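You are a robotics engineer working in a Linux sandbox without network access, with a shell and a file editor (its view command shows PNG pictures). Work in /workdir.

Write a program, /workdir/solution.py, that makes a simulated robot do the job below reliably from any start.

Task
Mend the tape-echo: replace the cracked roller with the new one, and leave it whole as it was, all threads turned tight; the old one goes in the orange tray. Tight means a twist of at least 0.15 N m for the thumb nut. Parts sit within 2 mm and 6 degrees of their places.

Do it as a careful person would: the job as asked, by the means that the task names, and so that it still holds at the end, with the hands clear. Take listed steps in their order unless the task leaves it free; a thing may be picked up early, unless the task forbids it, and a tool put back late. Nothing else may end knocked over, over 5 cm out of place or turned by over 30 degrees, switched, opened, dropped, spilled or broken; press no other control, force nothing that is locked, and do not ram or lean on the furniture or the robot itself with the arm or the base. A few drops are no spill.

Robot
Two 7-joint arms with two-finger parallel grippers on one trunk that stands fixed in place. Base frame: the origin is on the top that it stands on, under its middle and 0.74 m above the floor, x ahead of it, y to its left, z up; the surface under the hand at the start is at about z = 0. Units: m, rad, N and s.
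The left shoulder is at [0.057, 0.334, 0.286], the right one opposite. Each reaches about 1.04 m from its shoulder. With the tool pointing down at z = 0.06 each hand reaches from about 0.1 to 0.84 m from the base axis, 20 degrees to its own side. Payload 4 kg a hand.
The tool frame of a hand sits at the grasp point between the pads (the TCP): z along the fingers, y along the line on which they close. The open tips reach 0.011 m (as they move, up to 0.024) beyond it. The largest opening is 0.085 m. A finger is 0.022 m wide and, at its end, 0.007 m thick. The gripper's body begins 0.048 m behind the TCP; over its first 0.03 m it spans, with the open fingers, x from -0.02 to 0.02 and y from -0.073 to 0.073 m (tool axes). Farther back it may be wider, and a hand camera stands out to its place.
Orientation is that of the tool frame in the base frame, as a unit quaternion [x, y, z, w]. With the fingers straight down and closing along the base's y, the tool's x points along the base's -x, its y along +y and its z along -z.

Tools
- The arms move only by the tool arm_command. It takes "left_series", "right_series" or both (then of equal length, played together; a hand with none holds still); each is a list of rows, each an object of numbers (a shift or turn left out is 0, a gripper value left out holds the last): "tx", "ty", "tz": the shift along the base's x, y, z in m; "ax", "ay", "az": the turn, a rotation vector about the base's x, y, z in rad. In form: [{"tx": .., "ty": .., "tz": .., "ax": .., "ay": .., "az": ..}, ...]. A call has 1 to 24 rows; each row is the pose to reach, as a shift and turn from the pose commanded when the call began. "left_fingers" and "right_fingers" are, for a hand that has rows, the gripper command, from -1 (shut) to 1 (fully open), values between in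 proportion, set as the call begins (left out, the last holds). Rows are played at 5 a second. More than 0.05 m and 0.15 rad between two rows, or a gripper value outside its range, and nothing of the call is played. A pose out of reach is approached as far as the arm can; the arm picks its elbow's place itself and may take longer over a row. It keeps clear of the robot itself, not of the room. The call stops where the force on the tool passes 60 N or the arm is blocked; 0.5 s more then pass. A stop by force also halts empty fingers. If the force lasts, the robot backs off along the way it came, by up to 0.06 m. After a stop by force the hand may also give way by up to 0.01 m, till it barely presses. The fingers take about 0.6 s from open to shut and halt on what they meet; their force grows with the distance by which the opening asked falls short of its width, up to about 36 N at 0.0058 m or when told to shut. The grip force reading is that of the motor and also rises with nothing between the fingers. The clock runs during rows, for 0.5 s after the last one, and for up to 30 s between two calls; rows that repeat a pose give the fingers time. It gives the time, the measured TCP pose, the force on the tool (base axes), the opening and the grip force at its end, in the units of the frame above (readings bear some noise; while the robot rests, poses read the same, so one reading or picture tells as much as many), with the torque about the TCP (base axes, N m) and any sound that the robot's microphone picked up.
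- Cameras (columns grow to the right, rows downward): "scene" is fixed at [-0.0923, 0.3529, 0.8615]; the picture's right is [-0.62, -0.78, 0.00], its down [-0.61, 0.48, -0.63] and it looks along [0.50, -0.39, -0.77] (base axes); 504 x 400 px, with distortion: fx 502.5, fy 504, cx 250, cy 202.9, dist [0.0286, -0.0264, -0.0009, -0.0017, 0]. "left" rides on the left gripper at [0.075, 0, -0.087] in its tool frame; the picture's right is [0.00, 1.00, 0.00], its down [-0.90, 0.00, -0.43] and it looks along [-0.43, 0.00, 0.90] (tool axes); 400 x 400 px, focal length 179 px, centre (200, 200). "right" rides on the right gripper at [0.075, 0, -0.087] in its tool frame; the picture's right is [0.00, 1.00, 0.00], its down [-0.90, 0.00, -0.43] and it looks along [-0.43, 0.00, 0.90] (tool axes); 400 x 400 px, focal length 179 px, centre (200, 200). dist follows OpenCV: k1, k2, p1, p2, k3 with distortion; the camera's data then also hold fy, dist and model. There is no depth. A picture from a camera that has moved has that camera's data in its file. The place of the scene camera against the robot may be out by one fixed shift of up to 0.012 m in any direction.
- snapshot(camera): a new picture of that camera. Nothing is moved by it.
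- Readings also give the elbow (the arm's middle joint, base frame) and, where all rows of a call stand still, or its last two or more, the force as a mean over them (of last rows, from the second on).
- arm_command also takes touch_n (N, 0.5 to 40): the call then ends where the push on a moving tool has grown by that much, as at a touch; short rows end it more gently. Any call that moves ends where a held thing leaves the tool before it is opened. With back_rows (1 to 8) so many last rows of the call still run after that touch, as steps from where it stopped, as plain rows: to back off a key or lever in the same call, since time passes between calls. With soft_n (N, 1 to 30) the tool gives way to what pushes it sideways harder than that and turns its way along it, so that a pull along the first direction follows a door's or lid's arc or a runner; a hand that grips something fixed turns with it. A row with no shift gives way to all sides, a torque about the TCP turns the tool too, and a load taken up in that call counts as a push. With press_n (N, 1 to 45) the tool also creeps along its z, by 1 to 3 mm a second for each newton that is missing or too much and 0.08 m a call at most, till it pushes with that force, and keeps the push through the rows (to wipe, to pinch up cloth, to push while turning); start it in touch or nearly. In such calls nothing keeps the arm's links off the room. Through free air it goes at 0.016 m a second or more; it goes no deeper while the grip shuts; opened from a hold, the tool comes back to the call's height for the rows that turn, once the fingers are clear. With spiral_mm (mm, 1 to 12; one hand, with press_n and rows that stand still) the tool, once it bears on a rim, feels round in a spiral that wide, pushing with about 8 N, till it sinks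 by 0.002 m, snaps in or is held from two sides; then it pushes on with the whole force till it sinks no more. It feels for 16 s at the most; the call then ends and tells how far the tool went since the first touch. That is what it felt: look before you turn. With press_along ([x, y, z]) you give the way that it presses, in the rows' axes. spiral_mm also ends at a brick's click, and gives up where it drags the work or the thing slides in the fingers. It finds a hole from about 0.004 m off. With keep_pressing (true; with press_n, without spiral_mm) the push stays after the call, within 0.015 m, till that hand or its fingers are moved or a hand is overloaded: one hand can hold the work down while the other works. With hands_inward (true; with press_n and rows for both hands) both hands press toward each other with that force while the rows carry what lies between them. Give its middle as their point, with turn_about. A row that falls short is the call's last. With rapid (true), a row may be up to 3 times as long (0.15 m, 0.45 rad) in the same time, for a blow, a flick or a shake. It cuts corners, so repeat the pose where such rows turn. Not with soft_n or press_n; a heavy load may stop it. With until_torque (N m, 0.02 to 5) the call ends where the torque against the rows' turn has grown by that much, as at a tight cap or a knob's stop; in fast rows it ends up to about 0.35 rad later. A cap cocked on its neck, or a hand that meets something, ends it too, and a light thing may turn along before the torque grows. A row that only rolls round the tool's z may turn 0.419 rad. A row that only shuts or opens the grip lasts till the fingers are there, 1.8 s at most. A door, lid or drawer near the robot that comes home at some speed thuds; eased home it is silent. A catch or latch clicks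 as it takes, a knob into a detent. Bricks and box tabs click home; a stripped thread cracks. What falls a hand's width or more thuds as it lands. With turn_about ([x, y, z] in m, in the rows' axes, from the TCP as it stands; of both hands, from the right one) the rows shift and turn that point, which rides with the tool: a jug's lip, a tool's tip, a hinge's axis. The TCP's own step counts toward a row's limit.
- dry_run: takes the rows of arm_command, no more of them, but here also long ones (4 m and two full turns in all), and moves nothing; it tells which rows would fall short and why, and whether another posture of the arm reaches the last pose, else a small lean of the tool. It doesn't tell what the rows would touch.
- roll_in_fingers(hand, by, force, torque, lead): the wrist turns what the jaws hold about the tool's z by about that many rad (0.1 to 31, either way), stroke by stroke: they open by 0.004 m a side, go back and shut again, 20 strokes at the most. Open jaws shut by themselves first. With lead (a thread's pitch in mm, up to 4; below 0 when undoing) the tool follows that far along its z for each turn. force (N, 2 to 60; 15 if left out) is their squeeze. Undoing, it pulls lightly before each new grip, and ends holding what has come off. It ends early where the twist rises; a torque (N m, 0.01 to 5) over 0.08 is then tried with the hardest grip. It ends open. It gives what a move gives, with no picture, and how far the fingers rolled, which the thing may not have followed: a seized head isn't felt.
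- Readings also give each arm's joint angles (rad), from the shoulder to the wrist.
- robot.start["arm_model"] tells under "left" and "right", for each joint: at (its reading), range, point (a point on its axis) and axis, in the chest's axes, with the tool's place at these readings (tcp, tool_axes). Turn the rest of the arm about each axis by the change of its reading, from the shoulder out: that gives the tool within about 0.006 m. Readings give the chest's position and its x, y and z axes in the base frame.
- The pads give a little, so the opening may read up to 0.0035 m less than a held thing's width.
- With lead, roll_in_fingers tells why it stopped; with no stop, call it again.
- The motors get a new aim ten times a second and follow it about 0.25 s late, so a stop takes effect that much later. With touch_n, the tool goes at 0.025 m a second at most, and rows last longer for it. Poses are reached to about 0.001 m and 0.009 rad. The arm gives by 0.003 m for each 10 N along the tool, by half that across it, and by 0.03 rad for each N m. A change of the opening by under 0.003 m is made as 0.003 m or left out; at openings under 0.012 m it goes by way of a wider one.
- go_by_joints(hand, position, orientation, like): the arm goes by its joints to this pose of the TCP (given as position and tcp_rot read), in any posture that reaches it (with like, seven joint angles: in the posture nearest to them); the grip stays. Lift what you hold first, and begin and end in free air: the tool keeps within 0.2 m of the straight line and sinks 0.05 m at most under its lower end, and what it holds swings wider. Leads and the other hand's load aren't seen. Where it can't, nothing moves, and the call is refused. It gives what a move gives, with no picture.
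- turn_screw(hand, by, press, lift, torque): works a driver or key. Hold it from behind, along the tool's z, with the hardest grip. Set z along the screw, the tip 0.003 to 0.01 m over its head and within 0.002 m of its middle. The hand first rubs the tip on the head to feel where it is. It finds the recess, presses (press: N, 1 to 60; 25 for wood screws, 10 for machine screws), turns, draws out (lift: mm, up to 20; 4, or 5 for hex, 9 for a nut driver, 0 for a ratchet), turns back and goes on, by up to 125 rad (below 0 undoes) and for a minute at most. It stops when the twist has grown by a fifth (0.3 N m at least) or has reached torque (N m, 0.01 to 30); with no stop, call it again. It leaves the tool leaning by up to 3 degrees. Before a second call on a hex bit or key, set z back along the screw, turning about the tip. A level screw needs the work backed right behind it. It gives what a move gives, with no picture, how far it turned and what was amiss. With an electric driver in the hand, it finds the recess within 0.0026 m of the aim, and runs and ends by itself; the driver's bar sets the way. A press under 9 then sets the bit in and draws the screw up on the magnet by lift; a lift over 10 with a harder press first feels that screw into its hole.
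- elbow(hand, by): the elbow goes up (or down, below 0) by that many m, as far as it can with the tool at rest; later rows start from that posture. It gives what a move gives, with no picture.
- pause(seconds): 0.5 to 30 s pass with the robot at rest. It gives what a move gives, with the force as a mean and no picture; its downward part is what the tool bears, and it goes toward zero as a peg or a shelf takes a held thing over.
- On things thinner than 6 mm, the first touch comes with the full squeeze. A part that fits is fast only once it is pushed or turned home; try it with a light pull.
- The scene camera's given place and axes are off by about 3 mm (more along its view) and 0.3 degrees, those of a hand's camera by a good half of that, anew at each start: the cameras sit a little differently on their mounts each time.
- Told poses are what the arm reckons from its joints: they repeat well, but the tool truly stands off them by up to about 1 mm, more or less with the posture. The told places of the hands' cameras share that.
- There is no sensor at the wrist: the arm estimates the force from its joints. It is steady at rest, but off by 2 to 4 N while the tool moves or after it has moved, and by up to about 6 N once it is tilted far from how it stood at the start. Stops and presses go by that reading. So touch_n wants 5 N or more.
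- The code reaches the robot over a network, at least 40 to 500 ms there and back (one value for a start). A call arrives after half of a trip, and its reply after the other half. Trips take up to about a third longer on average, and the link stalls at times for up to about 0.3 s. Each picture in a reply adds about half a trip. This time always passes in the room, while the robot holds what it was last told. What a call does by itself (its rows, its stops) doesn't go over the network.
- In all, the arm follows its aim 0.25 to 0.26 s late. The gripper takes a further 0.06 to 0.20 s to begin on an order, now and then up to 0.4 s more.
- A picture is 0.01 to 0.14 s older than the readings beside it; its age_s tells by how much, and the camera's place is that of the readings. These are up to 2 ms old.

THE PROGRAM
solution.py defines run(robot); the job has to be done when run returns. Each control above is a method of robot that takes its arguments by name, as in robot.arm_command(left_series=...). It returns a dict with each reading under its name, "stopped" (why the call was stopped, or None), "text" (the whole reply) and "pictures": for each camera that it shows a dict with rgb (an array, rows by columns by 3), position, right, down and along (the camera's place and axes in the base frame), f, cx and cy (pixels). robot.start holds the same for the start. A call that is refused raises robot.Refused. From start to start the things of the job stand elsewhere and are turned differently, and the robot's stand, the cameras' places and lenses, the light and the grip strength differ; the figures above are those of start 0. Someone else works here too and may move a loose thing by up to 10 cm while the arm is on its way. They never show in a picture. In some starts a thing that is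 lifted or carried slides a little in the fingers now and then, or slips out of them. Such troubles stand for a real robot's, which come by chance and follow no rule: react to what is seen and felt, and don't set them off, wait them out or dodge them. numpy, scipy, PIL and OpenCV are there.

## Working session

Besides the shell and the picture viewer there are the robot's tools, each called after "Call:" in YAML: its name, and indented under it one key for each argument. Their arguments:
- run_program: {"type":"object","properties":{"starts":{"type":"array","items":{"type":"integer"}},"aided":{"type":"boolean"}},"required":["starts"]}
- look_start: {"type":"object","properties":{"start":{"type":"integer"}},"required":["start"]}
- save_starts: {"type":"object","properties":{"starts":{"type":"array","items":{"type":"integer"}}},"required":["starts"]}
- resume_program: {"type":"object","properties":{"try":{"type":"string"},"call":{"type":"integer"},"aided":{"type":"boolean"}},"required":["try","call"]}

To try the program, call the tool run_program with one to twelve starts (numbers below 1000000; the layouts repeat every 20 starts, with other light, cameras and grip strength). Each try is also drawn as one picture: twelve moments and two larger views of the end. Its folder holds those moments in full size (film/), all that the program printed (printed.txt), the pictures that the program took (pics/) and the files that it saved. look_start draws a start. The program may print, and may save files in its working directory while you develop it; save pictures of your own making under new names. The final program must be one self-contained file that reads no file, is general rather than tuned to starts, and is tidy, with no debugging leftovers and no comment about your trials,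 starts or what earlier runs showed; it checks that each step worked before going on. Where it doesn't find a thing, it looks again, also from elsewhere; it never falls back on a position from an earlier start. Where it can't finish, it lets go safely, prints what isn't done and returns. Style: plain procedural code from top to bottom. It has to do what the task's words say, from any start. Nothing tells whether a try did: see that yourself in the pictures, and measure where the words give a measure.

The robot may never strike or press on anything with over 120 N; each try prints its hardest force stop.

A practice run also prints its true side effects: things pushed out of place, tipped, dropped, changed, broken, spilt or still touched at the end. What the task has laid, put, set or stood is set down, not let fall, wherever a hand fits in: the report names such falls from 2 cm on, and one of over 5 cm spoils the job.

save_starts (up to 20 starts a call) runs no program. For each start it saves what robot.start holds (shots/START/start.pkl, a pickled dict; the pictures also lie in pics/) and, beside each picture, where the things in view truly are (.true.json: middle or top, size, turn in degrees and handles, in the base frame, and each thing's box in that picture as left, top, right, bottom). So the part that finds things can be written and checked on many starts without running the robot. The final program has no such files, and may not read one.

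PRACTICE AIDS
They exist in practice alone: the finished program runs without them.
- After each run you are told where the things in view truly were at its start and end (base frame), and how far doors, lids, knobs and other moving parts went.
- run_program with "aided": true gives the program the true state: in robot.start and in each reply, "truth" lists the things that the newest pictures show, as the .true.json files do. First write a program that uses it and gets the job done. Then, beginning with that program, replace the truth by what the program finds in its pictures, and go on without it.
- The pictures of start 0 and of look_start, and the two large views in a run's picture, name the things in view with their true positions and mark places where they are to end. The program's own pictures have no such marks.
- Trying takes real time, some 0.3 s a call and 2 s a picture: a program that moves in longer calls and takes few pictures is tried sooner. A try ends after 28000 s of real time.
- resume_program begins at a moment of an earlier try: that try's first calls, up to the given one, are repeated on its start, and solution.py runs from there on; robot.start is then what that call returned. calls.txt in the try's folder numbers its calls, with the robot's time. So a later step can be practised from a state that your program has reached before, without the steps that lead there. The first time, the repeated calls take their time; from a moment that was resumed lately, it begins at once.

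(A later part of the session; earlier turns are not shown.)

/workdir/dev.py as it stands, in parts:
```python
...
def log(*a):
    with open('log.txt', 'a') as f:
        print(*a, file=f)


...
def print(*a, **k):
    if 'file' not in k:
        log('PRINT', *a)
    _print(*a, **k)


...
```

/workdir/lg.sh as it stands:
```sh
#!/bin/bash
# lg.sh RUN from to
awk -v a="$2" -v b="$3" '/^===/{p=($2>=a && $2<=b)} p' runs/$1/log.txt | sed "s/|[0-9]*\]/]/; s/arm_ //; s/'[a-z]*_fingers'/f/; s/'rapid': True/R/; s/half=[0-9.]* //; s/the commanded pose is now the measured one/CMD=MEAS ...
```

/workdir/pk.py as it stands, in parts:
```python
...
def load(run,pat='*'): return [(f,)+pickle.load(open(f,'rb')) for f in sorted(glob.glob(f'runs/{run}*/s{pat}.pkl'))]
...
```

```bash
cd /workdir; grep -n "===" runs/017_start29/log.txt | tail -12; ./lg.sh 017_start29 8 8 170 | awk '/DROP/{p=1} p' | head -120 | grep -vE "^[0-9]+ .* n[12] .*y=[-0-9.]+ l=0\.[0-9] F=\[-?[0-4]\.[0-9],-?[0-4]\.[0-9],-?[0-4]\.[0-9]\] g=0.0(4|39|85)" | head -70
```

```text
150:=== 4 take the right nut off (after call 136)
181:=== 4 take the right nut off (after call 165)
237:=== 4 take the right nut off (after call 219)
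291:=== 5 measure the echo again (after call 272)
297:=== 6 take the cover off (after call 277)
313:=== 6 take the cover off (after call 288)
340:=== 7 put the cover back (after call 314)
365:=== 8 screw the left nut on (after call 338)
388:=== 8 screw the left nut on (after call 356)
409:=== 8 screw the left nut on (after call 375)
500:=== 8 screw the left nut on (after call 464)
585:=== 8 screw the left nut on (after call 547)
DROP left nut screw the left nut on [0.21  0.127 0.149] echo [0.276 0.019 0.007]
353 [616.7] l n2 [0.2212,0.1222,0.1485] y=60.5 l=0.2 F=[0.0,0.8,-0.1] g=0.029 ff=0.1 {f: -0.3,R} 
354 [618.4] l n3 [0.2214,0.1222,0.1482] y=60.3 l=0.3 F=[-0.2,1.0,0.5] g=0.0 ff=21.3 {f: -1} 
   LANDED scene [('thumb nut',[-0.057,0.112,0.071],90,103.0),('thumb nut',[-0.066,-0.059,0.066],0,23.0)]
   LANDED left [('thumb nut',[-0.057,0.112,0.071],90,103.0),('thumb nut',[-0.066,-0.059,0.066],0,23.0)]
PRINT Mishap: the left nut slipped out of the fingers.
355 [620.2] l n2 [0.2214,0.1222,0.1482] y=60.3 l=0.3 F=[-0.3,1.0,0.5] g=0.0119 ff=0.0 {f: -0.72} 
356 [621.1] l n1 [0.2209,0.1221,0.1497] y=60.3 l=0.3 F=[1.0,1.1,1.6] g=0.0119 ff=0.2  
=== 8 screw the left nut on (after call 356)
357 [622.8] l n4 [0.221,0.1219,0.15] y=135.3 l=0.1 F=[0.5,1.6,0.1] g=0.0399 ff=0.2 {R,f: -0.07} 
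358 [624.8] l n4 [0.2212,0.1227,0.1181] y=135.1 l=0.0 F=[-1.3,1.5,-0.3] g=0.0399 ff=0.0 {'touch_n': 15,f: -0.07} 
   SEE s065 left nut -> [0.2134,0.131,0.059,0.0] [0.27,None] err=[-5.6,0.0] true=([0.219,0.131,0.071],90) 0.1s
   SEE s066 left nut -> [0.2114,0.1314,0.059,0.0] [None,0.32] err=[-7.6,0.4] true=([0.219,0.131,0.071],90) 0.1s
   SEE s067 left nut -> [0.2118,0.1314,0.059,0.0] [None,0.32] err=[-7.2,0.4] true=([0.219,0.131,0.071],90) 0.1s
364 [629.5] l n6 [0.2115,0.1315,0.0936] y=135.2 l=0.0 F=[-0.7,0.7,0.5] g=0.0399 ff=0.1 {'touch_n': 10} 
365 [631.4] l n2 [0.2117,0.1314,0.0937] y=135.2 l=0.0 F=[-0.7,0.7,0.1] g=0.0139 ff=28.2 {f: -1.0} 
366 [632.9] l n2 [0.2117,0.1314,0.0937] y=135.2 l=0.0 F=[-0.8,0.7,0.1] g=0.0356 ff=0.1 {f: -0.16} 
   SEE s068 left nut -> [0.2116,0.127,0.059,0.0] [None,0.28] err=[-4.4,0.0] true=([0.216,0.127,0.071],90) 0.1s
   SEE s069 left nut -> [0.2112,0.1266,0.059,0.0] [0.33] err=[-4.8,-0.4] true=([0.216,0.127,0.071],90) 0.0s
371 [637.2] l n1 [0.2118,0.127,0.1051] y=135.7 l=0.1 F=[-0.3,1.5,1.7] g=0.0356 ff=0.1 {f: -0.16} 
372 [639.0] l n6 [0.2113,0.1262,0.0853] y=135.2 l=0.1 F=[1.5,1.4,-0.4] g=0.0356 ff=0.1 {'touch_n': 10} 
373 [640.5] l n2 [0.2113,0.1261,0.0855] y=135.2 l=0.1 F=[1.4,1.2,-0.3] g=0.0139 ff=27.7 {f: -1.0} 
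PRINT Mishap: the fingers missed the left nut.
374 [641.8] l n2 [0.2113,0.1261,0.0855] y=135.2 l=0.1 F=[1.5,1.4,-0.5] g=0.0257 ff=0.1 {f: -0.39} 
375 [643.3] l n4 [0.2114,0.1269,0.1502] y=135.1 l=0.0 F=[-0.4,-0.1,-0.4] g=0.0257 ff=0.0  
=== 8 screw the left nut on (after call 375)
376 [644.9] l n3 [0.2112,0.1269,0.1498] y=195.7 l=0.3 F=[0.5,1.9,0.4] g=0.0396 ff=0.1 {R,f: -0.07} 
377 [646.8] l n4 [0.2115,0.1272,0.1178] y=195.4 l=0.1 F=[-0.2,1.8,-0.2] g=0.0396 ff=0.1 {'touch_n': 15,f: -0.07} 
   SEE s070 left nut -> [0.215,0.1148,0.059,0.0] [0.31] err=[2.0,-9.2] true=([0.213,0.124,0.071],90) 0.0s
381 [650.9] l n4 [0.2152,0.1148,0.118] y=195.4 l=0.6 F=[-0.7,1.9,2.4] g=0.0396 ff=0.1 {'touch_n': 15,f: -0.07} 
   SEE s071 left nut -> [0.2026,0.1228,0.059,0.0] [0.31] err=[-10.4,-1.2] true=([0.213,0.124,0.071],90) 0.0s
385 [655.0] l n4 [0.2026,0.1229,0.1178] y=195.3 l=0.1 F=[1.6,1.7,1.1] g=0.0396 ff=0.1 {'touch_n': 15,f: -0.07} 
   SEE s072 left nut -> [0.2186,0.1224,0.059,0.0] [None,0.28] err=[5.6,-1.6] true=([0.213,0.124,0.071],90) 0.1s
389 [659.3] l n4 [0.2185,0.1224,0.1186] y=195.3 l=0.4 F=[0.2,2.9,3.1] g=0.0396 ff=0.1 {'touch_n': 15,f: -0.07} 
   SEE s073 left nut -> [0.2122,0.1076,0.059,0.0] [0.29,None] err=[-0.8,-16.4] true=([0.213,0.124,0.071],90) 0.1s
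393 [663.4] l n4 [0.2122,0.1079,0.1183] y=195.3 l=0.4 F=[0.0,1.0,2.0] g=0.0396 ff=0.0 {'touch_n': 15,f: -0.07} 
   SEE s074 left nut -> [0.2194,0.1224,0.059,0.0] [0.3] err=[6.4,-1.6] true=([0.213,0.124,0.071],90) 0.0s
396 [668.7] l n9 [0.2516,0.1263,0.1696] y=-0.2 l=0.3 F=[-0.8,1.6,0.9] g=0.0851 ff=0.0 {R,f: 1.0} 
   SEE s075 left nut -> None [None,None,None,None,None] err=None true=([0.213,0.124,0.071],90) 2.2s
   SEE s076 left nut -> None [None,None,None,None,None] err=None true=([0.213,0.124,0.071],90) 2.1s
400 [676.2] l n4 [0.266,0.02,0.1697] y=-0.1 l=0.4 F=[0.1,1.0,1.1] g=0.0851 ff=0.1 {f: 1.0} 
   SEE s077 left nut -> None [None,None,None,None,None] err=None true=([0.21,-0.04,0.066],0) 2.2s
402 [680.9] l n5 [0.4045,0.1691,0.1699] y=0.2 l=0.3 F=[0.2,1.2,0.0] g=0.0851 ff=0.0 {f: 1.0} 
   SEE s078 left nut -> [0.2609,0.1365,0.059,0.0] [None,0.27,0.31,None,None] err=[47.9,12.5] true=([0.213,0.124,0.071],90) 2.3s
404 [685.2] l n4 [0.2601,0.1363,0.1503] y=90.6 l=0.3 F=[1.1,0.9,-0.2] g=0.0393 ff=0.0 {R,f: -0.07} 
405 [687.2] l n4 [0.2606,0.1364,0.118] y=90.5 l=0.2 F=[-1.8,-0.2,0.8] g=0.0393 ff=0.0 {'touch_n': 15,f: -0.07} 
   SEE s079 left nut -> None [None,None] err=None true=([0.213,0.124,0.071],90) 0.1s
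408 [690.7] l n4 [0.2519,0.1264,0.1701] y=-0.2 l=0.3 F=[1.9,2.4,-0.1] g=0.0851 ff=0.1 {R,f: 1.0} 
   SEE s080 left nut -> None [None,None,None,None,None] err=None true=([0.213,0.124,0.071],90) 2.1s
410 [694.6] l n5 [0.2643,0.3189,0.1701] y=-0.1 l=0.5 F=[0.4,2.2,2.4] g=0.0851 ff=0.0 {f: 1.0} 
   SEE s081 left nut -> None [None,None] err=None true=([0.213,0.124,0.071],90) 1.2s
412 [699.1] l n8 [0.4065,0.0199,0.1706] y=-0.0 l=0.7 F=[0.8,1.6,-0.3] g=0.0851 ff=0.0 {f: 1.0} 
   SEE s082 left nut -> None [None,None,None,None,None] err=None true=([0.21,-0.04,0.066],0) 2.1s
414 [703.8] l n5 [0.2675,-0.1303,0.1701] y=0.2 l=0.2 F=[-0.5,2.0,1.0] g=0.0851 ff=0.0 {f: 1.0} 
   SEE s083 left nut -> None [None,None,None,None,None] err=None true=([0.21,-0.04,0.066],0) 2.4s
416 [710.0] l n11 [0.4036,0.3199,0.1698] y=0.1 l=0.3 F=[0.7,0.4,1.6] g=0.0851 ff=0.0 {f: 1.0} 
   SEE s084 left nut -> None [None,None] err=None true=([0.213,0.124,0.071],90) 1.2s
418 [715.0] l n10 [0.4076,-0.1291,0.1703] y=0.2 l=0.2 F=[-0.1,1.1,0.4] g=0.0851 ff=0.0 {f: 1.0} 
   SEE s085 left nut -> None [None,None,None,None,None] err=None true=([0.21,-0.04,0.066],0) 2.3s
420 [719.2] l n5 [0.2675,-0.2801,0.1698] y=0.1 l=0.1 F=[0.4,2.1,1.8] g=0.0851 ff=0.2 {f: 1.0} 
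   SEE s086 left nut -> None [None,None,None] err=None true=([0.21,-0.04,0.066],0) 1.4s
422 [722.8] l n3 [0.387,-0.2459,0.1701] y=0.2 l=0.1 F=[0.7,2.2,1.6] g=0.0851 ff=0.0 {f: 1.0} 
   SEE s087 left nut -> [0.2744,-0.0992,0.059,0.0] [None,None,None,0.27] err=[64.4,-59.2] true=([0.21,-0.04,0.066],0) 1.7s
424 [726.9] l n5 [0.2736,-0.0998,0.1503] y=105.4 l=0.3 F=[0.8,2.3,1.0] g=0.0396 ff=0.1 {R,f: -0.07} 
425 [729.6] l n4 [0.2746,-0.0987,0.1176] y=105.3 l=0.1 F=[1.2,1.4,1.6] g=0.0396 ff=0.0 {'touch_n': 15,f: -0.07} 
   SEE s088 left nut -> [0.2624,-0.0972,0.059,0.0] [None,0.32] err=[52.4,-57.2] true=([0.21,-0.04,0.066],0) 0.1s
429 [733.8] l n4 [0.2627,-0.0971,0.1177] y=105.3 l=0.1 F=[0.0,1.8,1.1] g=0.0396 ff=0.0 {'touch_n': 15,f: -0.07} 
   SEE s089 left nut -> [0.2624,-0.0968,0.059,0.0] [None,0.31,None] err=[52.4,-56.8] true=([0.21,-0.04,0.066],0) 0.1s
431 [736.1] l n6 [0.2628,-0.0964,0.0935] y=105.3 l=0.1 F=[0.4,1.0,2.4] g=0.0396 ff=0.1 {'touch_n': 10} 
432 [737.6] l n2 [0.2656,-0.096,0.0941] y=105.5 l=0.1 F=[5.7,3.3,0.7] g=0.0139 ff=28.2 {f: -1.0} 
```

View /workdir/runs/017_start29/film.png

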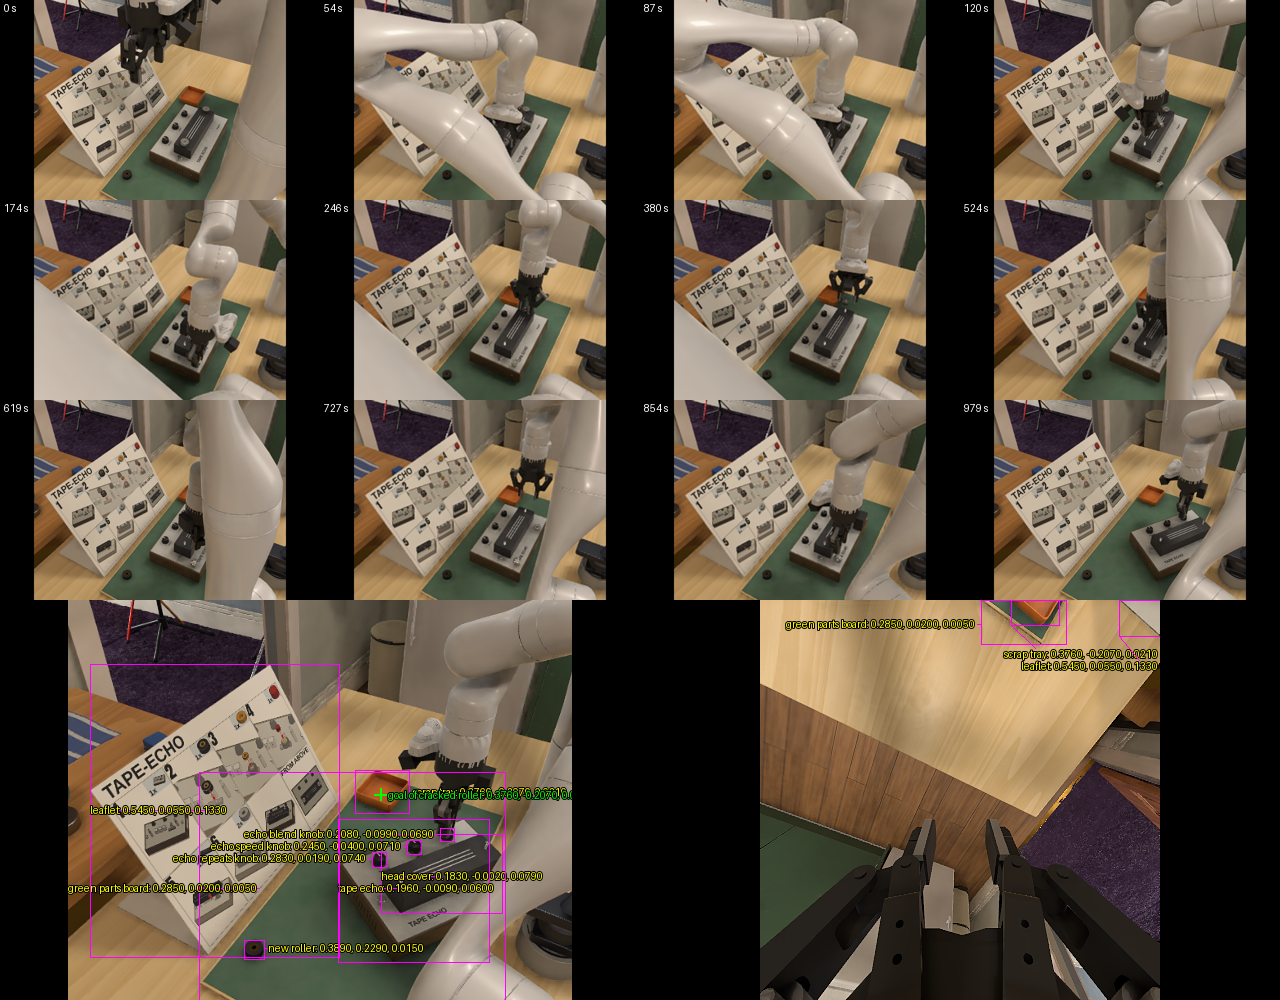

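```bash
cd /workdir; ./lg.sh 017_start29 8 8 165 | tail -42 | head -34; echo; ./lg.sh 017_start27 6 6 185 | sed -n 8,36p; ./lg.sh 017_start28 3 3 200 | grep -B7 "did not get" 
```

```text
563 [957.3] l n7 [0.3381,-0.0487,0.0937] y=195.3 l=0.1 F=[0.4,1.3,1.7] g=0.0396 ff=0.0 {'touch_n': 10} 
564 [958.8] l n2 [0.3376,-0.0493,0.0938] y=195.3 l=0.1 F=[-0.1,1.1,2.8] g=0.0211 ff=27.7 {f: -1.0} 
565 [960.1] l n2 [0.3376,-0.0493,0.0937] y=195.3 l=0.1 F=[0.3,0.9,1.9] g=0.036 ff=0.0 {f: -0.16} 
566 [961.4] l n2 [0.3379,-0.0492,0.1508] y=195.3 l=0.1 F=[-0.5,1.5,0.6] g=0.036 ff=0.1  
567 [962.7] l n3 [0.338,-0.0495,0.1506] y=135.1 l=0.4 F=[1.4,0.7,2.5] g=0.0399 ff=0.1 {R,f: -0.07} 
568 [964.7] l n4 [0.3378,-0.0498,0.1176] y=135.3 l=0.3 F=[1.1,1.1,1.1] g=0.0399 ff=0.0 {'touch_n': 15,f: -0.07} 
   SEE s134 left nut -> [0.3369,-0.0533,0.059,0.0] [0.42] err=[126.9,-13.3] true=([0.21,-0.04,0.066],0) 0.0s
570 [965.9] l n1 [0.3364,-0.0537,0.1172] y=135.3 l=0.3 F=[-0.9,2.6,2.8] g=0.0399 ff=0.0 {f: -0.07} 
   SEE s135 left nut -> [0.3357,-0.0533,0.059,0.0] [0.41] err=[125.7,-13.3] true=([0.21,-0.04,0.066],0) 0.0s
572 [967.6] l n1 [0.3362,-0.0533,0.1048] y=135.3 l=0.4 F=[0.1,0.2,3.0] g=0.036 ff=0.0 {f: -0.16} 
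573 [969.3] l n5 [0.3366,-0.0534,0.0853] y=135.4 l=0.2 F=[-0.6,2.1,2.5] g=0.036 ff=0.1 {'touch_n': 10} 
574 [970.8] l n2 [0.3376,-0.0519,0.0852] y=135.5 l=0.2 F=[2.3,5.5,2.3] g=0.0215 ff=27.9 {f: -1.0} 
575 [972.1] l n3 [0.3333,-0.0492,0.1022] y=135.5 l=0.9 F=[-1.5,3.8,-19.6] g=0.0215 ff=27.6  
PRINT Mishap: the arm did not get there (out of reach).
PRINT GAVE UP screw the left nut on
576 [973.0] l n1 [0.3333,-0.0494,0.1205] y=135.5 l=0.3 F=[-1.5,3.1,-20.8] g=0.0211 ff=28.1  
577 [973.9] l n1 [0.3341,-0.0526,0.1501] y=135.5 l=0.7 F=[1.1,0.8,-19.1] g=0.0211 ff=28.0  
578 [975.3] l n3 [0.2109,-0.0908,0.1487] y=180.3 l=1.3 F=[-0.4,0.4,-21.9] g=0.0215 ff=27.8 {R} 
579 [976.4] l n2 [0.2117,-0.0962,0.1068] y=180.5 l=0.7 F=[0.0,-5.7,-17.9] g=0.0208 ff=27.2  
580 [977.9] l n8 [0.2117,-0.0977,0.1017] y=180.3 l=0.8 F=[0.2,1.2,-19.9] g=0.0208 ff=27.4 {'touch_n': 7} ["stopped in row 4 (left hand): the force on the tool change
581 [979.3] l n7 [0.2121,-0.0993,0.0975] y=180.3 l=0.5 F=[0.9,-1.4,-18.1] g=0.0208 ff=27.6 {'touch_n': 7} ["stopped in row 4 (left hand): the force on the tool chang
PRINT Traceback (most recent call last):
  File "solution.py",line 1136,in run
    _run(Proxy(robot))
    ~~~~^^^^^^^^^^^^^^
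  File "solution.py",line 1013,in run
    persist(step,arguments)
    ~~~~~~~^^^^^^^^^^^^^^^^^
  File "solution.py",line 1195,in persist
    recover()
    ~~~~~~~^^
  File "solution.py",line 761,in recover
    lay_aside(job['held'])
    ~~~~~~~~~^^^^^^^^^^^^^

106 [266.0] l n2 [0.3127,0.0685,0.0959] y=90.5 l=0.2 F=[-0.6,-2.8,1.9] g=0.056 ff=38.2 {f: -1.0} 
107 [267.4] l n3 [0.3122,0.0679,0.1239] y=90.6 l=0.2 F=[-1.0,-0.8,-1.2] g=0.056 ff=38.6  
108 [268.4] l n1 [0.3119,0.0686,0.1584] y=90.6 l=0.1 F=[-0.2,0.1,-1.1] g=0.056 ff=38.8  
109 [270.6] l n5 [0.2555,-0.1419,0.1576] y=0.3 l=0.3 F=[1.1,-1.7,-0.5] g=0.0003 ff=0.3 {R} ['heard: thud','stopped in row 5 (left hand): the held thing left the tool; CMD=MEAS']
PRINT Mishap: the cover slipped out of the fingers.
110 [271.5] l n1 [0.2555,-0.1418,0.1579] y=0.5 l=0.3 F=[0.9,-1.6,0.1] g=0.0 ff=27.7  
=== 6 take the cover off (after call 110)
111 [274.2] l n5 [0.2554,-0.1418,0.1089] y=0.5 l=0.2 F=[0.1,-1.4,0.4] g=0.0847 ff=0.1 {'touch_n': 15,f: 1.0} 
   SEE s018 cover -> [0.2465,-0.1034,0.01,2.9655,-0.0458,0.0199] [] err=[-1.5,-0.4] true=([0.248,-0.103,0.028],0) 2.3s
113 [277.8] l n1 [0.2547,-0.1421,0.1502] y=0.3 l=0.3 F=[0.2,-1.3,-0.9] g=0.0847 ff=0.1  
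114 [279.0] l n2 [0.2469,-0.103,0.1507] y=-9.9 l=0.3 F=[0.5,-2.3,0.1] g=0.0847 ff=0.0 {f: 1.0} 
115 [281.3] l n5 [0.246,-0.1034,0.1094] y=-10.3 l=0.5 F=[0.3,0.6,-0.5] g=0.0847 ff=0.0 {'touch_n': 15,f: 1.0} 
   SEE s019 cover -> [0.2475,-0.1035,0.0081,2.9615,0.021,-0.0253] [] err=[-0.5,-0.5] true=([0.248,-0.103,0.028],0) 2.2s
117 [284.8] l n1 [0.2471,-0.1038,0.1078] y=-10.3 l=0.3 F=[0.5,-0.2,-0.3] g=0.0847 ff=0.1 {f: 1.0} 
   SEE s020 cover -> [0.2474,-0.1035,0.008,2.9603,-0.0135,-0.0189] [] err=[-0.6,-0.5] true=([0.248,-0.103,0.028],0) 2.2s
119 [288.8] l n1 [0.2473,-0.1013,0.0715] y=-10.3 l=2.2 F=[-0.6,4.4,18.9] g=0.0763 ff=10.1 {f: 0.74} 
120 [290.1] l n7 [0.2466,-0.1022,0.0717] y=-10.3 l=2.8 F=[1.3,-1.4,5.1] g=0.0748 ff=1.4 {'touch_n': 10} ["stopped in row 3 (left hand): the force on the tool changed by as much as was a
PRINT Mishap: the fingers met something over the cover.
121 [291.7] l n4 [0.2463,-0.1016,0.15] y=-10.4 l=0.3 F=[-0.3,0.5,-1.1] g=0.0745 ff=0.0  
=== 6 take the cover off (after call 121)
122 [294.2] l n5 [0.2481,-0.1034,0.1069] y=-10.4 l=0.3 F=[0.0,-1.2,0.2] g=0.0853 ff=0.1 {'touch_n': 15,f: 1.0} 
   SEE s021 cover -> [0.2474,-0.1033,0.0081,2.9607,-0.0428,-0.0098] [] err=[-0.6,-0.3] true=([0.248,-0.103,0.028],0) 2.2s
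124 [297.8] l n1 [0.2476,-0.1028,0.107] y=-10.4 l=0.3 F=[-0.6,-2.1,-0.6] g=0.0853 ff=0.0 {f: 1.0} 
   SEE s022 cover -> [0.2475,-0.1033,0.0083,2.961,-0.0206,-0.018] [] err=[-0.5,-0.3] true=([0.248,-0.103,0.028],0) 2.2s
126 [301.3] l n1 [0.2486,-0.1017,0.073] y=-10.3 l=1.1 F=[0.9,3.6,17.1] g=0.0768 ff=8.6 {f: 0.74} 
127 [302.7] l n8 [0.2493,-0.0993,0.0721] y=-10.3 l=1.2 F=[-0.8,-0.1,3.1] g=0.0757 ff=1.5 {'touch_n': 10} ["stopped in row 3 (left hand): the force on the tool changed by as much as was 
PRINT Mishap: the fingers met something over the cover.
128 [304.3] l n4 [0.2497,-0.0994,0.1491] y=-10.2 l=0.2 F=[0.4,-0.7,-1.0] g=0.0748 ff=0.0  
=== 6 take the cover off (after call 128)
=== 3 take the left nut off (after call 42)
43 [121.4] r n4 [0.2625,0.0019,0.1632] y=-0.2 l=0.6 F=[-0.2,-0.9,-0.3] g=0.0399 ff=0.0 {R,f: -0.07} 
   SEE s008 left nut -> [0.2618,0.002,0.1042,0.0] [None,0.25,0.67] err=[-1.2,0.0] true=([0.263,0.002,0.111],0) 0.1s
45 [122.4] r n1 [0.2611,0.0016,0.1628] y=0.0 l=0.3 F=[-0.6,-0.6,-0.1] g=0.0399 ff=0.2 {f: -0.07} 
   SEE s009 left nut -> [0.2618,0.0012,0.1042,0.0] [None,None,0.66] err=[-1.2,-0.8] true=([0.263,0.002,0.111],0) 0.1s
47 [124.4] r n6 [0.2616,0.0015,0.1385] y=0.0 l=0.3 F=[-0.1,-1.7,1.0] g=0.0399 ff=0.2 {'touch_n': 10} 
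48 [126.3] r n2 [0.2616,0.002,0.142] y=0.0 l=0.3 F=[0.8,-2.5,0.8] g=0.0 ff=35.4 {f: -1.0} ['stopped in row 2 (right hand): the held thing left the tool; CMD=MEAS']
PRINT Mishap: the arm did not get there (stopped in row 2 (right hand): the held thing left the tool; CMD=MEAS).
```

```bash
cd /workdir; cat > t19.py <<'E'
import glob,re,ast,numpy as np,collections
R=collections.defaultdict(list)
for f in glob.glob('runs/01[2-7]_*/log.txt'):
    for l in open(f):
        m=re.match(r'\s+SEE (s\d+) (.*?) half=([\d.]+) -> (None|\[.*?\]) (\[.*?\]) err=(None|\[.*?\]) true=(.*) [\d.]+s',l)
        if not m or m[2] in('cover','tray') or m[4]=='None' or m[6]=='None': continue
        sc=max(x for x in ast.literal_eval(m[5]) if x); e=np.hypot(*ast.literal_eval(m[6])); tilt=ast.literal_eval(m[7])[1]
        kind='nut' if 'nut' in m[2] else m[2]
        cls='false' if e>20 else ('flat' if tilt<5 else 'up' if tilt>170 else 'side' if 80<tilt<100 else 'lean')
        R[kind,'wide' if float(m[3])>0.05 else 'near',cls].append(sc)
for k in sorted(R): v=np.array(R[k]); print(k,len(v),np.percentile(v,[0,1,5,50,100]).round(2))
E
python3 t19.py
```

```text
('cap', 'near', 'flat') 180 [0.52 0.53 0.55 0.65 0.78]
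('cap', 'near', 'lean') 2 [0.59 0.59 0.59 0.6  0.61]
('cap', 'near', 'up') 6 [0.71 0.71 0.71 0.71 0.73]
('cap', 'wide', 'flat') 2 [0.62 0.62 0.62 0.64 0.65]
('cap', 'wide', 'up') 1 [0.61 0.61 0.61 0.61 0.61]
('new roller', 'near', 'false') 1 [0.68 0.68 0.68 0.68 0.68]
('new roller', 'near', 'flat') 118 [0.35 0.6  0.62 0.69 0.8 ]
('new roller', 'near', 'up') 6 [0.33 0.33 0.34 0.39 0.66]
('new roller', 'wide', 'flat') 43 [0.3  0.33 0.4  0.5  0.65]
('new roller', 'wide', 'up') 1 [0.34 0.34 0.34 0.34 0.34]
('nut', 'near', 'false') 37 [0.25 0.25 0.26 0.35 0.44]
('nut', 'near', 'flat') 416 [0.27 0.27 0.41 0.62 0.79]
('nut', 'near', 'lean') 23 [0.27 0.27 0.28 0.43 0.71]
('nut', 'near', 'side') 32 [0.25 0.25 0.26 0.29 0.36]
('nut', 'near', 'up') 83 [0.32 0.32 0.36 0.44 0.73]
('nut', 'wide', 'false') 10 [0.26 0.26 0.26 0.29 0.33]
('nut', 'wide', 'flat') 6 [0.44 0.44 0.44 0.5  0.67]
('nut', 'wide', 'lean') 3 [0.32 0.32 0.32 0.37 0.51]
('nut', 'wide', 'side') 4 [0.25 0.25 0.25 0.26 0.26]
('nut', 'wide', 'up') 6 [0.48 0.48 0.48 0.53 0.71]
('old roller', 'near', 'flat') 112 [0.51 0.52 0.54 0.6  0.69]
('old roller', 'near', 'up') 4 [0.65 0.65 0.65 0.66 0.68]
('old roller', 'wide', 'flat') 2 [0.53 0.53 0.54 0.58 0.64]
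('old roller', 'wide', 'up') 1 [0.68 0.68 0.68 0.68 0.68]
('spacer', 'near', 'flat') 178 [0.44 0.55 0.58 0.68 0.83]
('spacer', 'near', 'up') 18 [0.66 0.66 0.67 0.72 0.79]
```

```bash
cd /workdir; ./lg.sh 017_start36 4 4 175 | awk '/DROP/{p=1} p' | sed -n 9,52p | grep -v SEE | cut -c1-150; python3 - <<'E'
import glob,re,collections,numpy as np,json
G=collections.defaultdict(list); F=collections.defaultdict(list)
for f in glob.glob('runs/01[2-5]_*/log.txt'):
    step=None; prev=0
    for l in open(f):
        if l.startswith('==='): step=' '.join(l.split()[2:-3])
        m=re.search(r'F=(\[.*?\]) g=([\d.]+) ff=([\d.]+)',l)
        if m and float(m[3])>15 and float(m[2])>0.003: G[step].append(float(m[2])*1000)
for k,v in G.items(): print(k,np.percentile(v,[0,1,50,99,100]).round(1))
S=collections.defaultdict(set)
for f in glob.glob('shots/*/pics/*.true.json'):
    T=json.load(open(f))['things']; e=[t for t in T if t['name']=='tape echo']
    if not e: continue
    for t in T:
        if 'centre' in t and 'size' in t:
            d=np.subtract(t['centre'],e[0]['centre'])
            if abs(d[0])<0.3 and 0.13<abs(d[1])<0.6 and t['name']!='new roller': S[t['name']].add((*np.round(d[:2],2).tolist(),tuple(t['size'])))
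for k,v in S.items(): print(k,sorted(v)[:6])
E
```

```text
=== 4 take the right nut off (after call 132)
133 [299.9] r n3 [0.2792,-0.1114,0.1497] y=14.6 l=0.1 F=[1.0,0.9,-1.2] g=0.04 ff=0.0 {f: -0.07} 
134 [301.8] r n4 [0.2783,-0.1118,0.1177] y=14.6 l=0.1 F=[1.1,-1.0,1.3] g=0.04 ff=0.0 {'touch_n': 15,f: -0.07} 
136 [302.9] r n1 [0.2785,-0.1116,0.1503] y=14.7 l=0.0 F=[0.7,-1.5,-1.9] g=0.04 ff=0.1  
137 [303.8] r n1 [0.2654,-0.097,0.1497] y=14.6 l=0.2 F=[1.5,-1.9,-2.0] g=0.04 ff=0.0 {f: -0.07} 
138 [305.8] r n4 [0.2655,-0.0973,0.1176] y=14.7 l=0.2 F=[1.1,-0.1,1.1] g=0.04 ff=0.1 {'touch_n': 15,f: -0.07} 
140 [306.9] r n1 [0.2637,-0.0967,0.1178] y=15.1 l=0.4 F=[0.3,-0.2,0.3] g=0.04 ff=0.1 {f: -0.07} 
142 [309.0] r n6 [0.2634,-0.0976,0.094] y=15.1 l=0.3 F=[1.8,-0.8,-1.2] g=0.04 ff=0.0 {'touch_n': 10} 
143 [310.5] r n2 [0.2634,-0.0976,0.0939] y=15.1 l=0.3 F=[2.0,-1.1,-1.4] g=0.014 ff=38.7 {f: -1.0} 
144 [311.9] r n2 [0.2634,-0.0976,0.0939] y=15.1 l=0.3 F=[2.1,-1.1,-1.4] g=0.0356 ff=0.2 {f: -0.16} 
145 [312.9] r n2 [0.2642,-0.0978,0.1502] y=15.1 l=0.3 F=[1.2,0.2,-1.8] g=0.0356 ff=0.0  
146 [314.0] r n2 [0.2637,-0.097,0.1502] y=-0.2 l=0.4 F=[0.8,0.1,-0.3] g=0.0396 ff=0.0 {f: -0.07} 
147 [315.9] r n4 [0.2636,-0.098,0.1184] y=-0.1 l=0.2 F=[0.1,-0.6,1.0] g=0.0396 ff=0.0 {'touch_n': 15,f: -0.07} 
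149 [317.0] r n1 [0.2636,-0.098,0.1183] y=-0.1 l=0.2 F=[0.3,-0.7,1.0] g=0.0396 ff=0.0 {f: -0.07} 
151 [318.6] r n1 [0.2636,-0.0975,0.1047] y=-0.1 l=0.4 F=[-0.4,0.6,-1.6] g=0.0356 ff=0.1 {f: -0.16} 
152 [320.2] r n5 [0.2637,-0.0972,0.085] y=-0.1 l=0.2 F=[0.1,-0.8,-0.6] g=0.0356 ff=0.1 {'touch_n': 10} 
153 [321.4] r n2 [0.2636,-0.0973,0.0849] y=-0.1 l=0.2 F=[0.3,-0.9,-0.3] g=0.024 ff=38.8 {f: -1.0} 
154 [322.7] r n3 [0.2636,-0.0977,0.1135] y=-0.1 l=0.2 F=[1.1,0.0,-2.3] g=0.024 ff=38.7  
155 [323.6] r n1 [0.2631,-0.0977,0.1417] y=-0.1 l=0.0 F=[0.1,0.9,-1.1] g=0.024 ff=39.1  
156 [325.7] r n3 [0.3131,-0.0012,0.1425] y=-59.9 l=0.1 F=[1.0,-0.5,-2.4] g=0.024 ff=39.2 {R} 
157 [327.8] r n7 [0.3133,-0.0019,0.124] y=-59.9 l=0.1 F=[0.2,-0.3,-0.2] g=0.024 ff=38.8 {'touch_n': 7} ["stopped in row 7 (right hand): the force on t
158 [329.7] r n2 [0.3132,-0.0006,0.1238] y=-59.9 l=0.1 F=[0.4,0.0,-1.0] g=0.0356 ff=0.1 {f: -0.16} 
159 [330.6] r n1 [0.3132,-0.0007,0.1546] y=-59.9 l=0.3 F=[2.3,-0.5,-1.7] g=0.0356 ff=0.1  
160 [332.2] r n4 [0.3097,0.006,0.1442] y=-60.3 l=24.3 F=[0.6,-0.9,0.2] g=0.0356 ff=0.1 {f: -0.16} 
161 [334.1] r n6 [0.3104,0.0051,0.1239] y=-60.3 l=24.3 F=[0.2,-0.7,-0.1] g=0.0356 ff=0.1 {'touch_n': 7} 
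162 [335.5] r n2 [0.3102,0.0054,0.1247] y=-60.3 l=24.3 F=[1.1,-0.5,2.4] g=0.024 ff=39.7 {f: -1.0} 
163 [336.7] r n3 [0.3103,0.0047,0.1494] y=-60.3 l=24.3 F=[-0.5,-0.3,-3.2] g=0.024 ff=38.3  
164 [339.9] r n12 [0.3243,-0.019,0.1356] y=-59.6 l=52.0 F=[3.3,-1.0,-1.2] g=0.024 ff=38.8  
165 [341.9] r n6 [0.3242,-0.0196,0.119] y=-59.5 l=51.9 F=[1.7,-0.6,1.4] g=0.024 ff=38.7 {'touch_n': 7} ["stopped in row 6 (right hand): the force on t
166 [343.2] r n2 [0.3241,-0.0196,0.119] y=-59.5 l=51.9 F=[1.0,-0.6,0.3] g=0.0356 ff=0.0 {f: -0.16} 
167 [344.0] r n1 [0.323,-0.0189,0.1501] y=-59.3 l=51.9 F=[2.1,-1.3,-0.9] g=0.0356 ff=0.0  
168 [347.1] r n12 [0.3093,0.0052,0.1648] y=-60.1 l=24.1 F=[-0.5,-0.9,-1.5] g=0.0356 ff=0.1  
169 [347.9] r n1 [0.3076,0.0084,0.1441] y=-60.1 l=24.3 F=[0.6,0.1,-1.4] g=0.0356 ff=0.0 {f: -0.16} 
170 [349.6] r n5 [0.3078,0.0078,0.1249] y=-60.1 l=24.2 F=[-0.5,-0.2,0.4] g=0.0356 ff=0.1 {'touch_n': 7} 
171 [351.0] r n2 [0.3078,0.0078,0.125] y=-59.6 l=24.2 F=[-0.9,-0.8,-0.3] g=0.0236 ff=39.1 {f: -1.0} 
172 [352.0] r n2 [0.3074,0.0082,0.1432] y=-59.8 l=24.2 F=[1.0,0.6,-2.0] g=0.0236 ff=39.6  
173 [355.1] r n12 [0.3209,-0.0135,0.139] y=-59.6 l=52.0 F=[1.3,-1.9,-0.3] g=0.0236 ff=38.4  
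174 [357.3] r n6 [0.3211,-0.0138,0.118] y=-59.6 l=52.0 F=[3.3,0.2,1.9] g=0.0236 ff=38.7 {'touch_n': 7} ["stopped in row 6 (right hand): the force on t
175 [358.5] r n2 [0.321,-0.0138,0.118] y=-59.5 l=52.0 F=[3.0,0.1,0.8] g=0.0352 ff=0.0 {f: -0.16} 
take the left nut off [23.  23.  23.6 24.1 24.1]
take the right nut off [23.  23.  23.6 24.1 24.1]
take the cover off [55.9 55.9 56.  56.5 56.5]
take the cap off [15.5 15.5 15.6 15.7 15.7]
take the spacer off [17.5 17.5 17.6 18.1 18.1]
put the cracked roller in the tray [27.4 27.4 28.1 28.2 28.2]
put the new roller on [27.1 27.1 27.9 28.2 28.2]
put the spacer back [17.5 17.5 17.6 17.7 17.7]
press the cap on [15.1 15.1 15.6 16.  16. ]
put the cover back [55.9 55.9 56.  56.2 56.4]
screw the left nut on [23.  23.  23.5 24.1 24.1]
screw the right nut on [23.  23.  23.5 24.1 24.1]
scrap tray [(0.09, -0.22, (0.09, 0.08, 0.024))]
```

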